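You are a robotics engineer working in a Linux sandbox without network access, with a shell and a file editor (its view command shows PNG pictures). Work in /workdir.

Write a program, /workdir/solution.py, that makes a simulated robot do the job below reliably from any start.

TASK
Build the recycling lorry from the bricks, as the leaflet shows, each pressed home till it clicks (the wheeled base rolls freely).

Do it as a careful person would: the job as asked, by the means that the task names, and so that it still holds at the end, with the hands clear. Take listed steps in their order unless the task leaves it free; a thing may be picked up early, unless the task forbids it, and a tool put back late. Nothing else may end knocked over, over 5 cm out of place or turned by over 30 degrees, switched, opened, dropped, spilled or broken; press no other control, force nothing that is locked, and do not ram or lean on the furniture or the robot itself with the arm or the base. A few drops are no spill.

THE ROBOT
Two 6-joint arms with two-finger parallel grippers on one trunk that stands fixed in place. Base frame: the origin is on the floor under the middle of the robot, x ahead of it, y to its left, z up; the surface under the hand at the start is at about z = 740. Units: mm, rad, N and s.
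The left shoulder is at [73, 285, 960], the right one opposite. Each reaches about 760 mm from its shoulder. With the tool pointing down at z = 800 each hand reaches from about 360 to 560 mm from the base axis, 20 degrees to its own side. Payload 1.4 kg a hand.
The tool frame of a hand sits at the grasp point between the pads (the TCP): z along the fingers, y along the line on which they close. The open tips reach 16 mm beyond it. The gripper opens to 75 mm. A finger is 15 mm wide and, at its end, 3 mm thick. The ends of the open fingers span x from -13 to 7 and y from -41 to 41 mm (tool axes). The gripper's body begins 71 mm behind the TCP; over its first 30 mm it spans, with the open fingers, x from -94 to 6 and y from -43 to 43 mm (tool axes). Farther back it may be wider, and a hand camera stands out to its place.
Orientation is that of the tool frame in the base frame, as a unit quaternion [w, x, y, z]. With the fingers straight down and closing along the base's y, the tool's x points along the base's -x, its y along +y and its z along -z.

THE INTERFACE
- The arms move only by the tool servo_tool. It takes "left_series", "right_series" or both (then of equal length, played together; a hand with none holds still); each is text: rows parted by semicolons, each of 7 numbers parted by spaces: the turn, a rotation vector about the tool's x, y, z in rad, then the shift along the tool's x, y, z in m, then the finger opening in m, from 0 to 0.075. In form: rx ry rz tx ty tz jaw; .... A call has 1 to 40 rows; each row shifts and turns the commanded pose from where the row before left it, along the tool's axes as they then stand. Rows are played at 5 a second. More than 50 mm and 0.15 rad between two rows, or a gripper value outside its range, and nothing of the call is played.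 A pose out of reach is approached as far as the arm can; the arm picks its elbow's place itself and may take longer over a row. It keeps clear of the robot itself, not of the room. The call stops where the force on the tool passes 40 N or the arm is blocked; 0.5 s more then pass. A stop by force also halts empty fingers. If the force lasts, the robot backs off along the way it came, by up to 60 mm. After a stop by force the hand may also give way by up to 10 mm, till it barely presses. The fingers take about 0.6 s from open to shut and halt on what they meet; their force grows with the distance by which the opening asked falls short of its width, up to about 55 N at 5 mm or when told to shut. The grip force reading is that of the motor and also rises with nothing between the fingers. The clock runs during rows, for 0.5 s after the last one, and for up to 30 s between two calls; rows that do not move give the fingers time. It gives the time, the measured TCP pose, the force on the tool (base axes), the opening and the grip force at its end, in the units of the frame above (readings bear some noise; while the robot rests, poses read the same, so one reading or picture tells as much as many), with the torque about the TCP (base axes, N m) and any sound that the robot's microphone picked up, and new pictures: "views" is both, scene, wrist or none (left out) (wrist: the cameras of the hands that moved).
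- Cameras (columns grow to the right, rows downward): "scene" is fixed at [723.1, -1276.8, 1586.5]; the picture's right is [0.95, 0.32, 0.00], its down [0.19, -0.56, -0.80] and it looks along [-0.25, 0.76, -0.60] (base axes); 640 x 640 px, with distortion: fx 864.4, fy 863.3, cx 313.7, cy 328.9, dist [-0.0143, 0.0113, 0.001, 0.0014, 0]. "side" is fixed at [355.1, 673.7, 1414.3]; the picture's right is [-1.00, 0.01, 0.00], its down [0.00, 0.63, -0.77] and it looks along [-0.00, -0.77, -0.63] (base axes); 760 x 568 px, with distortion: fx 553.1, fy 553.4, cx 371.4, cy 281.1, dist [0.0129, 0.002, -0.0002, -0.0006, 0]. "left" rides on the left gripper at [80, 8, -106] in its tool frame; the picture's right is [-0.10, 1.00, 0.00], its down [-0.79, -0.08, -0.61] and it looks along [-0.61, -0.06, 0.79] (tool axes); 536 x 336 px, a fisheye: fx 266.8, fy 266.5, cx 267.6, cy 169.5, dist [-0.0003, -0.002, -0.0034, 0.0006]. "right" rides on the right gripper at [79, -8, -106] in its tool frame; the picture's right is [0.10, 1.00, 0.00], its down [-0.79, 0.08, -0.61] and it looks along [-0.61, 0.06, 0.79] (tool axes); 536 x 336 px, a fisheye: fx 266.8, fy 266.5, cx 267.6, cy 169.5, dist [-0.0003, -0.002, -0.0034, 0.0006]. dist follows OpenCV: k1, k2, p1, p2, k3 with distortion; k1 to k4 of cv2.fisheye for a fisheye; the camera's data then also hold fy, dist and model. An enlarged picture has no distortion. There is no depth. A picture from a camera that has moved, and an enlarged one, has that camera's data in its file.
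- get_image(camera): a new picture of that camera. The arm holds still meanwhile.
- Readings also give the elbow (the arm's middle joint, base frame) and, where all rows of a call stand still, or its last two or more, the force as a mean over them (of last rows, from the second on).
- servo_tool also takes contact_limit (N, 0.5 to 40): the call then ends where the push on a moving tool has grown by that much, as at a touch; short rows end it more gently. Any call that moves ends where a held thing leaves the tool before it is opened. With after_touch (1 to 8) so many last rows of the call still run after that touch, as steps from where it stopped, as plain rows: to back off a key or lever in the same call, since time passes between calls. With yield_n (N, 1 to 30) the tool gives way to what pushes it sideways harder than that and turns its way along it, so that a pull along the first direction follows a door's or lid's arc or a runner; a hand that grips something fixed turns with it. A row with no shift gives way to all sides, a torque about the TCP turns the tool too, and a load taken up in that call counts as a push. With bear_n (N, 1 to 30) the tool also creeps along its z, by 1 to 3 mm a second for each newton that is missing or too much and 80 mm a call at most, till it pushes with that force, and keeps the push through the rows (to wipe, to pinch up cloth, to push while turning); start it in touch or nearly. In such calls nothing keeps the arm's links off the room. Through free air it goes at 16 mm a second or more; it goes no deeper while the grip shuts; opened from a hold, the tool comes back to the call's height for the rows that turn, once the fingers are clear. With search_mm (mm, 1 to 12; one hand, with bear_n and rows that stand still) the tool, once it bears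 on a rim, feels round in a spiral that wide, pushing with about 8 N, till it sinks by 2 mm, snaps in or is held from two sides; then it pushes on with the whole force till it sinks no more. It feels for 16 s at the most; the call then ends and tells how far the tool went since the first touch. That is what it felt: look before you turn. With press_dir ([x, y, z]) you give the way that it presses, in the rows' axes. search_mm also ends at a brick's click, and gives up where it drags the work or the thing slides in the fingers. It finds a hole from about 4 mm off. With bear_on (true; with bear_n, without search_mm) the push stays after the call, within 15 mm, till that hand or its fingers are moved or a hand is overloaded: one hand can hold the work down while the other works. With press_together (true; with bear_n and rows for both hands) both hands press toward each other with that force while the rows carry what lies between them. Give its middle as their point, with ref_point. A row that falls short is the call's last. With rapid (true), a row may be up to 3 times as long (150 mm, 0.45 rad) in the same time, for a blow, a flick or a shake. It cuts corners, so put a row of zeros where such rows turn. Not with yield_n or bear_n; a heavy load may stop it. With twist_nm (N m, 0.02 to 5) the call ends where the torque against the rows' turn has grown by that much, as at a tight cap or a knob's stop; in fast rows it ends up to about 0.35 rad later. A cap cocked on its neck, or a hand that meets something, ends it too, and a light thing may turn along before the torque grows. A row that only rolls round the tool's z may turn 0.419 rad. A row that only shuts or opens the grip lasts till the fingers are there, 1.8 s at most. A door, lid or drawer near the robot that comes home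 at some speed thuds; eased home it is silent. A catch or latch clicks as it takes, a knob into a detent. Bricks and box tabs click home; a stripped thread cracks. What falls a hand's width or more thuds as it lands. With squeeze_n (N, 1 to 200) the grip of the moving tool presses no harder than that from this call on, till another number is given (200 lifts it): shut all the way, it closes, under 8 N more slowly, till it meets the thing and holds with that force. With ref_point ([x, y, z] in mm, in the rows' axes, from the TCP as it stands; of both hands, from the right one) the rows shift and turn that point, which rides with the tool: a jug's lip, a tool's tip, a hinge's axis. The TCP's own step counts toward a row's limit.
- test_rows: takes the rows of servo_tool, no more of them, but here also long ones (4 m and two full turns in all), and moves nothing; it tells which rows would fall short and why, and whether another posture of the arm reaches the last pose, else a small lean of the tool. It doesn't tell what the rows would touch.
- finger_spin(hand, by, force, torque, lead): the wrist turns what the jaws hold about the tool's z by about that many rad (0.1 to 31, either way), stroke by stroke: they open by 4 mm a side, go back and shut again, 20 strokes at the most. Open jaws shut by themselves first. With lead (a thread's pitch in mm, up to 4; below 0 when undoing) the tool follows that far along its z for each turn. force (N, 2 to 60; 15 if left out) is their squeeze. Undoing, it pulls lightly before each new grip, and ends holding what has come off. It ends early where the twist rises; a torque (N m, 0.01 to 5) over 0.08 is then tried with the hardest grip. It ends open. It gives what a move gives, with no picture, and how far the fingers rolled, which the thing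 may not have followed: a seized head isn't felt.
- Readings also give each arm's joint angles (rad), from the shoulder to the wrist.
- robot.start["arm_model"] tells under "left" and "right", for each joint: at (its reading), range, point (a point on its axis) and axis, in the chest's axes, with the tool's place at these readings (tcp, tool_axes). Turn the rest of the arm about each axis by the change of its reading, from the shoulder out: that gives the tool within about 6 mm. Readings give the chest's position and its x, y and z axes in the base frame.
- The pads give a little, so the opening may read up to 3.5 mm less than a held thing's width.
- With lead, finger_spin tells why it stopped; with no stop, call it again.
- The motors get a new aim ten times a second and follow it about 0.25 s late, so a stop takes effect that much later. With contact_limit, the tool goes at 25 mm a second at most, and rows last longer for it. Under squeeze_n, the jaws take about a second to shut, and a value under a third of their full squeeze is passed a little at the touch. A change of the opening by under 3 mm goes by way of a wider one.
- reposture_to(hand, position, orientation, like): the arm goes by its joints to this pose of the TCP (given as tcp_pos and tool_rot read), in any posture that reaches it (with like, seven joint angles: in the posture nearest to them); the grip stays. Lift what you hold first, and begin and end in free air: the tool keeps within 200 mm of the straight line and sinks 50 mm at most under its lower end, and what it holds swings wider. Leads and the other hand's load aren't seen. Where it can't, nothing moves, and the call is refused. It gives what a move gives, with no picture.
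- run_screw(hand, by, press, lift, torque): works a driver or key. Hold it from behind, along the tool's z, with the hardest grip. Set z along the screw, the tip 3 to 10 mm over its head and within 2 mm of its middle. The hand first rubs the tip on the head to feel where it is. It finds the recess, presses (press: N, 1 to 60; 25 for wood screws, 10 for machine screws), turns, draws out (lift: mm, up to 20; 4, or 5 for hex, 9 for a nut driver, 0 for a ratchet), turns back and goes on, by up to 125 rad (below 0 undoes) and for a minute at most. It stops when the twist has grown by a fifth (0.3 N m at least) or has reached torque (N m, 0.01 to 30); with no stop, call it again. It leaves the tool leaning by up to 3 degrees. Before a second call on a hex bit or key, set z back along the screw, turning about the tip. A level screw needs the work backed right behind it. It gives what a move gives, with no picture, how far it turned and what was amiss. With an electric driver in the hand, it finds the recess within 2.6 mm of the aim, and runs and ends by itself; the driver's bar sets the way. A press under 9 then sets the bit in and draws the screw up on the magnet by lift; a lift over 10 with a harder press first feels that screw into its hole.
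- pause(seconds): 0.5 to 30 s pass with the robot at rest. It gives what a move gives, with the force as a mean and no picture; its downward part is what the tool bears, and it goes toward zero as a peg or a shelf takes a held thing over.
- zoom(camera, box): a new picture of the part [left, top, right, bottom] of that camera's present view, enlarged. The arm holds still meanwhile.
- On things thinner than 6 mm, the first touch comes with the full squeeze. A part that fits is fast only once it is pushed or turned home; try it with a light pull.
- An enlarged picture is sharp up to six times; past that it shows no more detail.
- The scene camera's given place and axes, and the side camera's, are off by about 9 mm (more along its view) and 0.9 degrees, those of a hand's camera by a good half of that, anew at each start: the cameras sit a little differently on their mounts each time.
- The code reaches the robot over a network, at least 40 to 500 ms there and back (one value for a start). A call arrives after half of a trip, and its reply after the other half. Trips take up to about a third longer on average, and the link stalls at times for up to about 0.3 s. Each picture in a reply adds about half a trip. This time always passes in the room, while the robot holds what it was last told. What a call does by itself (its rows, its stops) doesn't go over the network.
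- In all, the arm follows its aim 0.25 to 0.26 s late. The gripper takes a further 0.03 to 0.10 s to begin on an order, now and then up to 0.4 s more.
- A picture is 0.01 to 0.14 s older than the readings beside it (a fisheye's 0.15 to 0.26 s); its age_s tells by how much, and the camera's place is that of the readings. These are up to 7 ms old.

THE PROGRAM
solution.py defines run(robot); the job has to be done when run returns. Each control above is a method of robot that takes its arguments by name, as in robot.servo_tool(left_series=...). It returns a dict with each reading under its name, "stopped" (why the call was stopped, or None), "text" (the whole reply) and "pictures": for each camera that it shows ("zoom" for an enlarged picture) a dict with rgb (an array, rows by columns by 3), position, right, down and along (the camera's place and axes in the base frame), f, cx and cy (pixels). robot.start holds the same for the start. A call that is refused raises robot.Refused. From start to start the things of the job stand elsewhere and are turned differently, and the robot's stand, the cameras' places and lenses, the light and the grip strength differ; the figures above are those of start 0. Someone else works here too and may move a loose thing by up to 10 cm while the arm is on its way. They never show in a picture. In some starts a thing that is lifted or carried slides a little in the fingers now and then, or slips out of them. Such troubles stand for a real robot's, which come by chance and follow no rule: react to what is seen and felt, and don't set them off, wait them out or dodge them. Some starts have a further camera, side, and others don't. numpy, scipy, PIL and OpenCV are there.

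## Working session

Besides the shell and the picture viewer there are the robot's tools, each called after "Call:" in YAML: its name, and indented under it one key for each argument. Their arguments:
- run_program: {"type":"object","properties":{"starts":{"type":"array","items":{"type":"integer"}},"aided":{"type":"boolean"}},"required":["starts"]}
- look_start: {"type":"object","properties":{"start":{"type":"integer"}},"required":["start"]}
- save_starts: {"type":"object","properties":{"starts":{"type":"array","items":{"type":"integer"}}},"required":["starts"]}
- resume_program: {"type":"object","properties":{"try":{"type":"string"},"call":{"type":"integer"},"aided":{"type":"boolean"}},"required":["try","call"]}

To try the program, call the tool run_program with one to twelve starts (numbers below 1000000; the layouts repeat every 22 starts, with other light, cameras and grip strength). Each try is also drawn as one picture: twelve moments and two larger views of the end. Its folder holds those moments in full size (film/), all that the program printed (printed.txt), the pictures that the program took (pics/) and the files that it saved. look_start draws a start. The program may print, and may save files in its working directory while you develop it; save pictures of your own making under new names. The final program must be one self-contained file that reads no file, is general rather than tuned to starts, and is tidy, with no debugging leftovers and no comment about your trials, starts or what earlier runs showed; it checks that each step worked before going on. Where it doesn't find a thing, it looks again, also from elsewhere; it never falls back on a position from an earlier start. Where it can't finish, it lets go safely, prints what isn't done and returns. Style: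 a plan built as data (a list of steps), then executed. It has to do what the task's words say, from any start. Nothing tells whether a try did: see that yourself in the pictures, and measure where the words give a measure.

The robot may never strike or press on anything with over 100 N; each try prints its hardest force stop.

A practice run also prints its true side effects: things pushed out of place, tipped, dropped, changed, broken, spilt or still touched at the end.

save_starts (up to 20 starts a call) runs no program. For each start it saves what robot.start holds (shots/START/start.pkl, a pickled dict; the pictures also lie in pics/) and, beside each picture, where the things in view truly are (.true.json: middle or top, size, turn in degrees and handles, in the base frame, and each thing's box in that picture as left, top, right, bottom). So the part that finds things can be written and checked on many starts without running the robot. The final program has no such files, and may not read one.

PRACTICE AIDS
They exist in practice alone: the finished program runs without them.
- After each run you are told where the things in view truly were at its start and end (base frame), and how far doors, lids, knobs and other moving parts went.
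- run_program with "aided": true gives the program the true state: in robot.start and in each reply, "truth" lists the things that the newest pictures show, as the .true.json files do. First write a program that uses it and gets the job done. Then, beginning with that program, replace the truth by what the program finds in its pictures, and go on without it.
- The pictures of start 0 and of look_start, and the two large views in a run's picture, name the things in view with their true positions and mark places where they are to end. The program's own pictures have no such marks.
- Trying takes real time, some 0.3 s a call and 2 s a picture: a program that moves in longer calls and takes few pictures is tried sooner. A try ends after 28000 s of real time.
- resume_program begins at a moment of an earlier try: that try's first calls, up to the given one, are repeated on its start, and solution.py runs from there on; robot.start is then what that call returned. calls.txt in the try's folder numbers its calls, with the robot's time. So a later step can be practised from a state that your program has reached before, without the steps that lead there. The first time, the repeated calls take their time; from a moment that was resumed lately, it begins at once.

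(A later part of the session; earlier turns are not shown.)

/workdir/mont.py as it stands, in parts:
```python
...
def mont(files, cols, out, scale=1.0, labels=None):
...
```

```bash
cd /workdir; cat src/l_seat.py; for s in 134 136 137 139 140 143 144 147 148 149 151 152; do echo $s $(ls runs/030_start$s/pics | grep -c png) $(grep -o 'cpu [0-9]* wall [0-9]*' runs/030_start$s/log.txt | tail -1) $(stat -c %y runs/030_start$s/log.txt | cut -c12-19); done; df -h /workdir | tail -1
```

```text
# ------------------------------------------------------------------ pressing a part home

RESTING = 4.55  # how far above its seat a part stands while it rests on the studs
STRAIN = 0.168  # rad by which a joint may be strained in pressing
PRESSES = ((35, 0), (35, 11), (35, 15))  # force (N) and rocking (mm) of each try
BAR_PRESSES = ((14, 0), (18, 0), (22, 8), (26, 10), (30, 12))  # beyond the axle more would tip the lorry

PUSHES, BAR_PUSHES = (23, 29, 35), (13, 17, 21)  # forces (N) for the bare fingertips


def bearable(arm, angles, force, spot):
    """As much of a downward force as the joints can give."""
    return min(force, STRAIN / abs(arm.pushing(angles, -Z, spot) - angles).max())


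def pressing(arm, lorry, part, seat, force, rocking):
    """Joint aims that press a gripped part down once and ease off; rocking moves the push about."""
    narrow = part.shape == 'bar'
    spot = apply(lorry, seat[:3, 3] - 4 * X * narrow)
    onward = np.sign(lorry[:3, 0] @ (spot - arm.camera[:3, 3]))
    force = bearable(arm, arm.angles, force, spot)
    pushes = [(share * force, 0, 0) for share in (0.3, 0.55, 0.85, 1)]
    for x, y in ((1, 0), (0, 1.3), (-0.8, 0), (0, -1.3), (1, 0)) * bool(rocking):
        pushes += [(force, rocking * x * (0.25 if narrow else 1), rocking * y)] * 2
    pushes += [(share * force, 0, 0) for share in (1, 1, 0.6, 0.33)] + [(5, -5, 0), (3, -5, 0)]
    return [arm.pushing(arm.angles, -Z * push, spot + lorry[:3, :2] @ [onward * (5 + x), y])
            for push, x, y in pushes]


def neighbour_side(base, seat):
    """+1 or -1 if a part stands right before or behind a seat on its level, else 0."""
    for other in base.load:
        gap = other.seat[:3, 3] - seat[:3, 3]
        if abs(gap[0]) < 33 and gap[2] < 1 < gap[2] + SIZES[other.shape][2]:
            return np.sign(gap[0])
    return 0


class Seating:
    """Sets a held part on its studs and presses it home, watching both in one picture.

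    The drift is by how much parts land off their aim; it is learned from each miss."""

    def __init__(self, world, arm, thing, held, seat, drift):
        self.world, self.arm, self.thing, self.base = world, arm, thing, world.base
        self.held, self.seat, self.drift = held, seat, drift
        self.aside = -X * neighbour_side(self.base, seat)
        self.tall = self.aside.any() and SIZES[thing.shape][2] > 10
        self.lorry = self.base.frame  # as last seen; the base's own frame stays level
        self.clicks, self.stops = arm.link.clicks, 0
        self.engaged = False  # whether the studs may hold the part, so that it must not be lifted

    @property
    def home(self):
        """Whether it has clicked; while a part before it has not, the click may have been that one's."""
        clicks = self.arm.link.clicks
        return clicks > len(self.base.load) or (clicks > self.clicks and self.miss[2] < 2)

    @property
    def spot(self):
        return apply(self.base.frame, self.seat[:3, 3])

    @property
    def miss(self):
        """From the seat to the part, along the lorry's axes."""
        part = self.arm.tool @ self.held @ pose(axes=self.seat[:3, :3].T)
        return difference(self.lorry @ pose(self.seat[:3, 3]), part)

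    def tool_at(self, aside, height):
        spot = self.base.frame @ pose(self.seat[:3, 3] + self.aside * aside + Z * height)
        return nudged(spot, -self.drift) @ pose(axes=self.seat[:3, :3]) @ inverse(self.held)

    def play(self, aims):
        """Moves; a stop is no matter so long as the part stays in the hand."""
        try:
            self.arm.play(aims)
        except Trouble:
            self.stops += 1
            note('    stop', self.stops)  #DBG
            self.arm.play([self.arm.pushing(self.arm.angles, -Z * 3, self.spot)] * 3)
            if self.stops > 5 or self.arm.opening < 8:
                raise

    def compare(self, guess, spans=(6, 3.6, 1.6, 1.6 * DEG), recount=False):
        """Sees the part and the lorry anew; unless studs are recounted, within half a stud."""
        arm, thing, base = self.arm, self.thing, self.base
        part, goal = middle_of(thing.shape, arm.tool @ self.held), middle_of(thing.shape, guess @ self.seat)
        view = arm.look((part + goal) / 2 + 8 * unit((arm.camera[:3, 3] - goal) * [1, 1, 0]),
                        57 + length(part - goal) / 3)
        view.screens.append((base.body.moved(inverse(arm.camera) @ base.frame), 1.0))
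        seen, score = find_held(view, thing, self.held)
        view.screens[-1] = (thing.body.moved(seen), 1.0)
        lorry, lorry_score = view.track(base.body, inverse(arm.camera) @ guess, spans)
        if recount:
            lorry, lorry_score = best_slot(view, base, lorry, 40)
        show(view, [(base.body, lorry)], f'cmp {score:.2f} {lorry_score:.2f}', (thing.body, seen))  #DBG
        keep(view, dict(shape=thing.shape, seen=seen, score=score, load=[(p.shape, p.seat, p.colour) for p in base.load], lorry=lorry, lorry_score=lorry_score, guess=inverse(arm.camera) @ guess, held=inverse(arm.eye) @ self.held, seat=self.seat, eye=arm.eye, spans=spans))  #DBG
        note('    cmp', round(score, 2), round(lorry_score, 2), 'held', sd(difference(self.held, arm.eye @ seen)), 'lorry', sd(difference(guess @ pose(self.seat[:3, 3]), arm.camera @ lorry @ pose(self.seat[:3, 3]))))  #DBG
        self.held = arm.eye @ seen
        if lorry_score < 0.42:
            base.lost = True
            raise Trouble('the lorry is not where it was')
        self.follow(arm.camera @ lorry)

    def follow(self, lorry):
        self.lorry, level = lorry, self.base.frame
        self.base.frame = nudged(level, difference(level, lorry) * [1, 1, 0, 0, 0, 1])

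    def check_hold(self):
        """The fingers must stand well up, have enough of the part and not reach below it."""
        tips = apply(inverse(self.held), hand_points(48)[:8])[:, 2].min()
        lean = -np.arcsin(self.held[0, 2])
        if not (-2.0 < tips < max(SIZES[self.thing.shape][2] - 7, 5) and -10 * DEG < lean < 36 * DEG):
            raise Trouble(f'{self.thing} has slid too far in the fingers')

    def approach(self):
        """Brings the part to just above its seat, a little off its neighbour."""
        arm, above = self.arm, 42 if self.tall else 30
        self.check_hold()
        load = apply(self.held, CORNERS * SIZES[self.thing.shape])
        arm.play(way(self.world, arm, self.tool_at(7, above), load, [self.thing]))
        self.compare(self.base.frame, (7, 7, 3, 3 * DEG), recount=True)
        self.base.frame = self.lorry
        self.check_hold()
        for drop in (above - 13, 0, 0, 0):
            arm.play(arm.easing(self.tool_at(7, 13), drop))
            arm.trim()
            if arm.trims > 2:
                break
        self.compare(self.base.frame)
        self.base.frame = self.lorry

    def peck(self, lift):
        """Sets the part down lightly. Tells whether it may have found the studs, and what the miss teaches."""
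        arm, aimed, fade = self.arm, self.base.frame, np.linspace(1, 0, 28)
        aims = [arm.solve(self.tool_at(3, 13))[0]] * 2 if lift else []
        aims += arm.swaying([self.tool_at((1 + 3 * self.tall) * share ** 2, 6.2 + 3.8 * share) for share in fade], 1.5 * fade)
        self.play(aims + [arm.pushing(arm.solve(self.tool_at(0, RESTING))[0], -Z * 5, self.spot)] * 2)
        self.compare(aimed @ pose(-1.5 * self.aside))
        miss, rolled = self.miss, difference(aimed, self.lorry)[0]
        ray = self.lorry[:3, :3].T @ (self.spot - arm.camera[:3, 3])
        lesson = miss + np.r_[ray * np.clip(RESTING - miss[2], -1, 1) / ray[2], 0, 0, 0]
        note('  peck', sd(miss), 'level', lesson[:2], 'rolled', round(rolled, 1), 'drift', sd(self.drift), 'F', arm.force)  #DBG
        off = min(length(miss[:2]), length(lesson[:2]))
        found = miss[2] < 5.6 and off < (1.5 if miss[2] < 4.0 else 1.0) or miss[2] < 2.5 and off < 4
        lesson[0] += rolled * (rolled * self.aside[0] < -1.5)
        return found, np.clip(lesson, [-2, -2, 0, -0.02, -0.02, -0.02], [2, 2, 0, 0.02, 0.02, 0.02])

    def drive(self):
        """Presses till the click. Tells whether the part has gone onto the studs at all."""
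        arm, self.engaged = self.arm, True
        for force, rocking in BAR_PRESSES if self.thing.shape == 'bar' else PRESSES:
            lorry = inverse(arm.tool) @ self.lorry @ pose(Z * max(self.miss[2], 0) / 2)
            self.play(pressing(arm, self.base.frame, self.thing, self.seat, force, rocking))
            self.follow(arm.tool @ lorry)
            if arm.link.clicks <= len(self.base.load):
                self.compare(self.lorry, (3, 1.2, 2.4, 0))
            note('  pressed', force, rocking, self.home, sd(self.miss), 'F', arm.force)  #DBG
            if self.home or (rocking and self.miss[2] < 1.5):
                break
            if self.miss[2] > 3.0 and (rocking or length(self.miss[:2]) > 1.0):
                self.engaged = False
                break
        return self.engaged

    def finish(self):
        """Pecks at the seat till the part has gone onto its studs."""
        self.approach()
        for attempt in range(30):
            found, lesson = self.peck(attempt > 0)
            if self.home or (found and self.drive()):
                return
            self.check_hold()
            self.drift += 0.35 * lesson
        raise Trouble(f'{self.thing} does not find its studs')
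134 525 cpu 236 wall 3636 19:40:06
136 415 cpu 196 wall 2613 19:23:33
137 411 cpu 167 wall 3075 19:30:43
139 401 cpu 154 wall 3136 19:31:44
140 497 cpu 285 wall 3878 19:44:07
143 374 cpu 152 wall 2609 19:24:05
144 2326 cpu 2004 wall 8222 20:57:38
147 200 cpu 91 wall 1295 19:02:07
148 639 cpu 273 wall 6032 20:20:35
149 392 cpu 157 wall 2886 19:28:06
151 449 cpu 182 wall 3470 19:38:26
152 946 cpu 484 wall 3006 19:30:09
/dev/vda        252G  9.9G   72G  13% /
```

```bash
cd /workdir; cat lg.sh; for s in 134 140 151; do echo "=== $s"; awk '/===== orange bar/{f=1} f' runs/030_start$s/log.txt | grep -vE "slots|trim|study|look from" | cut -c1-150 | head -62; done
```

```text
#!/bin/bash
# lg.sh RUN [from] [to] [grep -v pattern]: log lines between two picture numbers
awk -v a=${2:-0} -v b=${3:-9999} '{ if (match($0,/^\[[0-9]+\]/)) n=substr($0,2,RLENGTH-2)+0; if (n>=a && n<=b) print }' runs/$1/log.txt | grep -v "study\|thing \|lacking\|look from\|^  File\|^    \|${4:-zzzz}" | sed 's/  */ /g; s/\[ /[/g; s/ \]/]/g' | cut -c1-${W:-170}
=== 134
[207] ===== orange bar 88.0 76.80000000000001 [ 304.5 -460.4  749. ] yaw 71.9 up [-0.1 -0. ] cpu 161 wall 2886
[207]  direct 0.0
[208]   sight 14 0.86 [-0.81  1.01  0.02] [-1.9 -0.7  0.3]
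[209]   watch 0.78 [ 0.32 -0.98  0.4 ] [ 0.  -0.3  0.2]
[209]   at grip [-0.11  1.57 -2.25] force [ 0.9  0.6 -0.3]
[210]   watch 0.8 [ 0.2  -0.35  0.07] [-0. -0. -0.]
[210]   at grip [ 1.1   0.47 -0.6 ] force [ 0.4  0.1 -1. ]
[211]   held 0.78 [-0.29 -0.28  0.08] [-0.  -0.1 -0.5] opening 46.8
[211]   tips [1.75 0.29 5.04] lean -12
[212]     cmp 0.65 0.79 held [-0.09  0.02  0.02] [-0.1 -0.  -0. ] lorry [0.36 0.05 1.25] [ 0.4 -0.   0. ]
[213]     cmp 0.64 0.74 held [-0.03 -0.01 -0.03] [ 0.  0. -0.] lorry [ 1.17  0.5  -0.17] [-0.  -0.1 -0. ]
[214]     cmp 0.65 0.74 held [ 0.04 -0.02 -0.07] [ 0.  -0.1 -0. ] lorry [-1.92  0.5  -0.78] [ 0.2  0.  -0.1]
[214]   peck [0.69 0.18 2.58] [ 0.4 -0.2  0.1] level [1.59 0.26] rolled -1.9 drift [1.06 0.55 0.  ] [-0.   0.1  0.1] F [1.5 0.6 3.8]
[215]     cmp 0.65 0.74 held [ 0.09  0.06 -0.09] [ 0.  -0.1  0.1] lorry [-0.02  0.12 -1.18] [-0.1  0.1  0. ]
[215]   pressed 14 0 False [0.8  0.11 2.38] [ 0.5 -0.4  0.2] F [-0.2 -0.1  2.5]
[216]     cmp 0.65 0.75 held [ 0.04  0.02 -0.03] [ 0.1 -0.1  0. ] lorry [ 0.04  0.02 -1.06] [ 0.   0.3 -0.2]
[216]   pressed 18 0 False [0.8  0.11 2.22] [ 0.6 -0.8  0.4] F [3.1 1.2 5.4]
[217]     cmp 0.66 0.74 held [ 0.02  0.04 -0.01] [ 0.  -0.1  0. ] lorry [-0.02  0.09 -1.27] [0.1 0.3 0. ]
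[217]   pressed 22 8 False [0.82 0.06 2.38] [ 0.5 -1.2  0.4] F [2.8 0.8 2.9]
[218]     cmp 0.65 0.74 held [ 0.01  0.   -0.01] [ 0.  -0.1  0. ] lorry [-0.04  0.06 -1.25] [-0.1  0.5  0. ]
[218]   pressed 26 10 False [0.85 0.   2.44] [ 0.6 -1.8  0.4] F [-1.   0.1  4.4]
[219]     cmp 0.66 0.75 held [ 0.   -0.01 -0.02] [ 0.  -0.1 -0. ] lorry [-0.02  0.05 -1.37] [0.1 0.5 0. ]
[219]   pressed 30 12 False [ 0.86 -0.05  2.58] [ 0.5 -2.4  0.3] F [0.8 0.3 3.7]
[220]   sight 6 0.78 [-0.14 -0.23  1.12] [ 0.  -0.  -0.1]
[220]   DONE home False 17 off berth [-25.52   1.17   2.53] [ 0.5 -0.2 -1.4]
[221]   sight 14 0.83 [ 1.86 -1.2  -0.77] [-0.6  0.1  0.4]
[222]   sight 5 0.0 [ 4.32 -0.66 -1.02] [-5.6 -6.5 -4. ]
[223]   sight 30 0.0 [  1.11   0.23 -20.92] [ 0.6 -0.7 -0.1]
[223]  TROUBLE the orange bar is not where it was
[223]  direct inf
[223]  TROUBLE no way was found to take the orange bar
[223]  direct inf
[223]  shift with left 3.1 3.5 width 48.0 64.0 tool z [ 0.61 -0.11 -0.79]
[224]   sight 14 0.87 [ 2.23 -1.98 -3.44] [ 0.2  0.  -0.9]
[225]   watch 0.7 [-0.75 -1.01 -0.56] [-0.4 -0.2 -0.1]
[225]   at grip [-0.78  0.44  1.01] force [-2.8  2.1  0. ]
[226]  TROUBLE the orange bar is not in the hand as it should be
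[226]  direct inf
[226]  shift with left 5.6 6.2 width 48.0 57.0 tool z [ 0.7  -0.12 -0.71]
[227]   sight 14 0.88 [ 0.57  2.23 -1.23] [-0.8  0.3  0.2]
[228]   watch 0.81 [-1.3  -0.85 -0.5 ] [ 0.3 -0.  -0. ]
[228]   at grip [-0.32 -2.64  0.7 ] force [ 3.8 -2.8  0.6]
[229]   watch 0.8 [-0.24 -0.63  0.1 ] [-0.3  0.1 -0.2]
[229]   at grip [-0.13 -0.35  0.51] force [ 1.6 -1.9 -0.8]
[230]  TROUBLE the orange bar is not in the hand as it should be
[230]  direct inf
[230]  shift with left 6.6 7.3 width 48.0 57.0 tool z [ 0.7  -0.12 -0.71]
[231]   sight 14 0.87 [-0.36  0.33 -1.58] [-0.7  0.   0.1]
[232]   watch 0.8 [ 0.9   0.72 -1.1 ] [0.2 0.1 0. ]
[232]   at grip [-0.51 -1.05  1.87] force [-1.5  1.4  0.4]
[233]  TROUBLE the orange bar is not in the hand as it should be
[233]  direct inf
[233]  shift with left 10.6 11.4 width 48.0 57.0 tool z [ 0.7  -0.12 -0.71]
[234]   sight 14 0.87 [-0.77  0.31 -1.3 ] [-0.9  0.  -0.1]
[235]   watch 0.81 [ 0.16  0.47 -0.65] [-0.1 -0.   0. ]
[235]   at grip [-0.67 -2.04  0.57] force [ 2.2 -1.9  0.6]
[236]  TROUBLE the orange bar is not in the hand as it should be
[236]  direct inf
[236]  shift with left 13.5 14.1 width 48.0 57.0 tool z [ 0.7  -0.12 -0.71]
[237]   sight 14 0.87 [-0.31  1.31 -0.93] [0.  0.1 0.1]
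[238]   watch 0.8 [ 1.45  0.26 -0.13] [-0.1 -0.2 -0.1]
[238]   at grip [-1.14 -2.27  2.68] force [ 1.7 -1.6  2. ]
=== 140
[241] ===== orange bar 88.0 76.80000000000001 [ 629.6 -194.7  747.6] yaw 22.8 up [10.7 -0.5] cpu 164 wall 3452
[241]  direct inf
[241]  shift with right 6.1 6.5 width 48.0 64.0 tool z [ 0.57 -0.   -0.82]
[242]   sight 14 0.8 [1.85 0.36 3.58] [ 0.1 -0.1  0. ]
[243]   watch 0.72 [-1.57  0.68 -1.2 ] [-0.1  0.   0.1]
[243]   at grip [ 2.41 -0.69  1.78] force [ 4.2  0.  -0.6]
[244]   watch 0.72 [ 0.85 -0.63  0.57] [ 0.1 -0.1  0. ]
[244]   at grip [-1.26 -1.21 -1.33] force [ 0.1  0.  -0.6]
[245]   held 0.75 [-0.59 -0.02 -0.02] [ 0.   1.6 -0. ] opening 46.8
[245]   put 0.0 [ 393.5 -456.   749. ] yaw 30.0 up [0. 0.]
[245]  direct 0.0
[246]   sight 14 0.92 [ 0.68  0.97 -0.1 ] [ 0.3 -0.3 -0.4]
[247]   watch 0.82 [ 1.19 -0.1  -0.15] [-0.  -0.1  0.3]
[247]   at grip [-0.22  0.69  1.38] force [-0.5  0.7  0. ]
[248]   held 0.78 [ 0.29  0.14 -0.58] [-0.2  1.9  0.2] opening 46.6
[248]   tips [-1.08 -0.17  7.69] lean 14
[249]     cmp 0.78 0.89 held [ 1.17  0.04 -0.9 ] [ 0.2 -0.6 -0.3] lorry [1.16 0.18 0.13] [ 0.4 -0.  -0. ]
[250]     cmp 0.8 0.84 held [-0.01  0.02  0.  ] [ 0.  0. -0.] lorry [-1.22 -0.95 -0.09] [-0.3  0.3 -0. ]
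[251]     cmp 0.75 0.77 held [-0.07  0.08 -0.  ] [-0.  0.  0.] lorry [ 0.18  0.77 -1.54] [0.8 1.3 0.4]
[251]   peck [-1.32  0.35  3.43] [ 0.  -1.3 -0.2] level [-2.32  0.26] rolled -1.6 drift [-0.22  1.22  0.  ] [ 0.1  0.3 -0.1] F [ 2.1 -0.1  3.8]
[252]     cmp 0.73 0.86 held [-0.02  0.04  0.03] [ 0.   0.1 -0. ] lorry [-0.28 -0.05 -0.81] [-0.5 -1.3 -0.4]
[252]   pressed 14 0 False [-1.01  0.4   2.58] [0.6 0.  0.2] F [-0.7 -0.8  2.4]
[253]     cmp 0.74 0.86 held [-0.03  0.    0.01] [ 0.   0.1 -0. ] lorry [ 0.04  0.06 -1.31] [-0.  -0.1 -0.1]
[253]   pressed 18 0 False [-1.07  0.35  2.61] [0.6 0.2 0.3] F [-2.  -0.5  0.7]
[253]     robot: ['heard: pop, thud']
[254]     cmp 0.76 0.05 held [ 0.01 -0.05 -0.  ] [ 0. -0. -0.] lorry [1.91 1.21 0.7 ] [ 6.6 -1.6  5.6]
[254]   seating the lorry is not where it was
[255]   sight 6 0.13 [  4.35 -10.89  -5.62] [1.9 1.4 7.2]
[256]   sight 30 0.36 [-18.31 -17.66 -41.75] [5.5 0.3 7.5]
[257]   sight 110 0.53 [-33.23 -19.47 -42.33] [ 5.5 -0.3  7.6]
[257]   DONE home False 16 off berth [-79.57  -2.79 -41.13] [ 5.7 -0.   8. ]
[258]   sight 14 0.4 [-0.41 -9.07 -0.12] [-7.2  1.1  0.1]
[259]   sight 30 0.47 [-12.89  -7.37  12.27] [-7.1 12.  -0.8]
[260]   sight 110 0.48 [-12.96  -7.28  12.37] [-7.1 12.1 -0.9]
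[260]  TROUBLE the dark grey base is not where it was
[261]   sight 14 0.22 [132.71   6.13   2.36] [ 1.  -3.8  2.5]
[262]   sight 30 0.13 [13.15  7.22  4.58] [ 4.  -0.5  0.8]
[263]   sight 110 0.24 [-51.11 -47.28  95.89] [  0.1  -5.5 -11.4]
[263]  TROUBLE the dark grey base is not where it was
[264]   sight 14 0.09 [ 0.92 -0.06 -1.3 ] [ 2.7 -2.4  2.7]
[265]   sight 30 0.09 [20.01 -0.81 -2.06] [ 2.1 -2.2  2.1]
[266]   sight 110 0.28 [-32.48 -52.62  98.39] [ -0.7  -2.4 -15.1]
[266]  TROUBLE the dark grey base is not where it was
[267]   sight 14 0.28 [96.83 -5.7  -7.71] [-2.2 -0.6  0.3]
[268]   sight 30 0.16 [ 0.87  5.59 -0.55] [ 3.6 -0.8  0.3]
[269]   sight 110 0.14 [ 15.22 -61.05  79.6 ] [ 1.6  4.  58.3]
[269]  TROUBLE the dark grey base is not where it was
[270]   sight 14 0.15 [-1.92 -2.65 -6.82] [0.3 0.2 0.1]
[271]   sight 30 0.22 [122.06 -14.71 -16.94] [-3.6  1.7 -0.4]
[272]   sight 110 0.4 [  18.35 -142.65   77.21] [ -8.6  -2.8 -22.3]
[272]  TROUBLE the dark grey base is not where it was
[273]   sight 14 0.22 [129.19   0.84  -2.12] [ 1.8 -1.   1.4]
[274]   sight 30 0.13 [12.6  -2.35 -3.93] [ 1.4 -0.1  0.5]
[275]   sight 110 0.22 [-39.14 -66.09  89.51] [ -1.   -3.2 -21.2]
[275]  TROUBLE the dark grey base is not where it was
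[276]   sight 14 0.09 [-6.79  0.48  2.26] [ 1.2  3.6 -3.4]
[277]   sight 30 0.09 [-7.5   1.18  2.88] [ 1.2  4.2 -4. ]
[278]   sight 110 0.27 [-32.63 -41.62 102.5 ] [  5.   -3.4 -14.8]
[278]  TROUBLE the dark grey base is not where it was
[279]   sight 14 0.27 [96.6   5.67  2.06] [ 3.9 -0.6  0.4]
[280]   sight 30 0.17 [0.42 5.21 0.85] [ 3.7 -0.6  0.2]
[281]   sight 110 0.19 [ -32.28 -112.61   74.65] [ 7.2  4.9 50.5]
=== 151
[212] ===== orange bar 88.0 76.80000000000001 [385.5 -24.  749. ] yaw -150.0 up [0. 0.] cpu 160 wall 3084
[212]  direct 0.0
[213]   sight 14 0.9 [-1.87  3.58  0.37] [-0.2  0.4 -0. ]
[214]   watch 0.81 [-0.59  1.65 -0.12] [ 0.   0.1 -0.2]
[214]   at grip [-2.26  1.67  1.84] force [-1.4 -1.8  0.9]
[215]   watch 0.83 [ 0.1  -0.58 -0.04] [-0.1  0.   0.2]
[215]   at grip [ 1.16 -1.18  1.41] force [ 0.2  0.3 -0.1]
[216]   held 0.74 [-0.09 -0.07 -0.27] [ 0.2 -2.6  0.2] opening 46.5
[216]   tips [0.68 0.1  7.42] lean -15
[217]     cmp 0.66 0.76 held [-0.04  0.02 -0.03] [0.1 0.1 0.1] lorry [ 0.16 -0.46  2.12] [ 0.1  0.1 -0. ]
[218]     cmp 0.67 0.74 held [ 0.01  0.02 -0.04] [0.  0.1 0. ] lorry [ 0.4  -0.3  -0.28] [-0.2 -0.3  0.1]
[219]     cmp 0.72 0.75 held [-0.01  0.03  0.  ] [0. 0. 0.] lorry [ 0.27  0.71 -0.3 ] [ 0.2  0.2 -0. ]
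[219]   peck [-0.19  0.13  2.06] [ 0.3 -0.1  0.2] level [0.75 0.13] rolled 0.1 drift [0.29 2.23 0.  ] [0.5 0.  0.2] F [-0.7 -1.1  3.5]
[220]     cmp 0.72 0.74 held [-0.01  0.02  0.  ] [-0.  0.  0.] lorry [ 0.02  0.02 -1.01] [-0.  0.  0.]
[220]   pressed 14 0 False [-0.21  0.13  2.04] [ 0.3 -0.   0.2] F [-1.8 -0.7  2.6]
[221]     cmp 0.72 0.75 held [-0.    0.01  0.01] [-0.  0.  0.] lorry [-0.01 -0.   -1.04] [ 0.   0.1 -0. ]
[221]   pressed 18 0 False [-0.2   0.13  2.07] [ 0.2 -0.1  0.2] F [-0.6 -0.6  2.7]
[222]     cmp 0.72 0.75 held [-0.   -0.01  0.  ] [-0.  0.  0.] lorry [-0.17  0.09 -1.21] [0.1 0.2 0.1]
[222]   pressed 22 8 False [-0.04  0.03  2.24] [ 0.1 -0.3  0.2] F [-3.2 -2.6  2.7]
[223]     cmp 0.72 0.74 held [-0.   -0.01  0.  ] [-0.  0. -0.] lorry [ 0.07  0.04 -1.04] [-0.3  0.4  0. ]
[223]   pressed 26 10 False [-0.14 -0.03  2.16] [ 0.4 -0.7  0.1] F [-2.1 -0.2  2.6]
[224]     cmp 0.7 0.76 held [-0.01  0.01  0.01] [ 0. -0.  0.] lorry [ 0.    0.06 -1.09] [-0.   0.7 -0. ]
[224]   pressed 30 12 False [-0.18 -0.08  2.18] [ 0.4 -1.5  0.2] F [-2.6 -2.   0.6]
[225]   sight 6 0.77 [-0.35 -0.8   0.52] [ 0.1  0.3 -0.1]
[225]   DONE home False 17 off berth [-5.47 -2.45  2.  ] [-0.1  0.  -0.6]
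[226]   sight 14 0.84 [1.24 0.35 0.73] [0.2 1.1 0.1]
[227]   sight 5 0.87 [ 0.5  -0.15  3.05] [0.1 3.6 0.6]
[227]   sits [ 0.5  -0.15  3.05] [0.1 3.6 0.6]
[228]   sight 14 0.83 [-0.26  0.14  0.21] [ 0.1  0.2 -0.1]
[229]   sight 6 0.83 [ 1.91 -0.16 -1.04] [ 0.  -1.3  0.1]
[229]   tip [-2.09 -0.18 24.32]
[229]   thumbed the orange bar 13 17 18
[230]   sight 14 0.79 [-7.34 -0.71  0.34] [-0.1  0.  -0.1]
[231]   sight 6 0.81 [ 0.48  0.43 -0.34] [-0.  -0.2  0. ]
[231]   tip [-3.22  0.32 25.98]
[231]   thumbed the orange bar 17 17 18
[232]   sight 14 0.79 [ 0.72 -0.52  0.36] [-0.1  0.   0. ]
[233]   sight 6 0.78 [ 0.15 -0.04 -0.36] [-0.   0.   0.1]
[233]   tip [-1.75 -0.48 26.64]
[233]   thumbed the orange bar 21 17 18
[234]   sight 14 0.78 [-1.04  0.13  0.11] [-0.  -0.1 -0.2]
[235]   sight 14 0.81 [-0.3  0.2  0.4] [0.1 0.2 0.1]
[236]   sight 5 0.0 [ 3.65 -0.6  -0.59] [-8.5 -6.1 -5.8]
[237]   sight 30 0.0 [ -5.95  -1.63 -11.75] [-1.4 -0.8 -1. ]
[237]  TROUBLE the orange bar is not where it was
[237]  direct inf
[237]  shift with left 5.7 6.4 width 48.0 57.0 tool z [ 0.7  -0.12 -0.71]
[238]   sight 14 0.82 [-0.55  0.33 -2.74] [ 0.1  0.2 -0.2]
[239]   watch 0.75 [-0.8  -2.74  0.44] [ 0.3  0.  -0.2]
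[239]   at grip [0.41 0.59 1.91] force [-1.5  1.6  0. ]
[240]  TROUBLE the orange bar is not in the hand as it should be
[240]  direct inf
[240]  shift with left 10.6 11.5 width 48.0 64.0 tool z [ 0.7  -0.12 -0.71]
[241]   sight 14 0.81 [-0.32 -3.23 -0.07] [-0.9  0.1  0.1]
[242]   watch 0.73 [ 1.03  1.08 -0.04] [-0.  -0.1 -0.1]
[242]   at grip [ 1.75 -0.19  1.66] force [-0.2  0.7 -0.4]
[243]  TROUBLE the orange bar is not in the hand as it should be
[243]  direct inf
[243]  shift with left 7.5 10.2 width 48.0 64.0 tool z [ 0.82 -0.   -0.57]
[244]   sight 14 0.82 [-1.37 -3.23  1.53] [-1.3  0.1 -0.1]
[245]   watch 0.68 [ 0.47 -0.05 -0.34] [ 0.5 -0.3  0.2]
[245]   at grip [0.69 1.51 2.74] force [-1.9  1.7  0.4]
```

```bash
cd /workdir; python - <<'E'
from mont import *
R='runs/030_start%d/dbg/%03d.jpg'
mont([R%(134,k) for k in (211,214,219,221,222,226)]+[R%(151,k) for k in (219,227,236)]+[R%(140,k) for k in (251,253,254)],4,'v/a.png',1.0)
E
cat src/b_shapes.py | head -60
```

```text
# ------------------------------------------------------------------ shapes of the parts

PITCH, PLAY, BEVEL = 16.0, 0.25, 0.15
BRICK, PLATE = 19.2, 6.4
STUD_HEIGHT, STUD_OUTER, STUD_INNER = 4.15, 4.6, 2.92
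BASE_DECK, BASE_BELLY = 32.0, 21.7


class Body:
    """Convex solids and hollow studs, with points along their edges."""

    def __init__(self, edges, solids, studs):
        self.edges = edges  # a row holds a point, its tangent and the normals of two faces
        self.solids = solids  # each an array of planes: n . x + d <= 0 inside
        self.studs = studs  # the middle of each stud's foot

    def moved(self, frame):
        axes, place = frame[:3, :3], frame[:3, 3]
        edges = self.edges @ axes.T
        edges[:, 0] += place
        solids = [np.c_[s[:, :3] @ axes.T, s[:, 3] - s[:, :3] @ axes.T @ place]
                  for s in self.solids]
        return Body(edges, solids, apply(frame, self.studs))

    def topped(self, other):
        """This body with another set on top of it, less the studs which that covers."""
        def free(points):
            planes = other.solids[0]
            return (points @ planes[:, :3].T + planes[:, 3]).max(axis=1) > -0.5

        return Body(np.r_[self.edges[free(self.edges[:, 0])], other.edges], self.solids + other.solids,
                    np.r_[self.studs[free(self.studs + 2 * Z)], other.studs])

    def hides(self, points, eye, margin=-0.25):
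        """Which points the solids, grown by the margin, hide from the eye."""
        hidden = np.zeros(len(points), bool)
        for planes in self.solids:
            here = points @ planes[:, :3].T + planes[:, 3] - margin
            rise = (eye - points) @ planes[:, :3].T
            cut = -here / np.where(np.abs(rise) < 1e-9, 1e-9, rise)
            enter = np.where(rise <= -1e-9, cut, 0).max(axis=1)
            leave = np.where(rise > -1e-9, cut, 1).min(axis=1)
            hidden |= enter < leave
        return hidden

    def visible(self, edges, eye):
        """Those of its edge points that an eye at this place sees."""
        sight = eye - edges[:, 0]
        facing = np.einsum('nij,nj->ni', edges[:, 2:], unit(sight)).max(axis=1) > 0.05
        edges, sight = edges[facing], sight[facing]
        points = edges[:, 0]
        hidden = self.hides(points, eye)
        if len(self.studs):
            climb = self.studs[:, 2] + STUD_HEIGHT - points[:, 2:]
            near = (climb > 0.5) & (climb < 30)
            for drop in (0.0, STUD_HEIGHT / 2):
                share = np.maximum(climb - drop, 0) / np.maximum(sight[:, 2:], 1e-3)
                dx = points[:, :1] + share * sight[:, :1] - self.studs[:, 0]
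```

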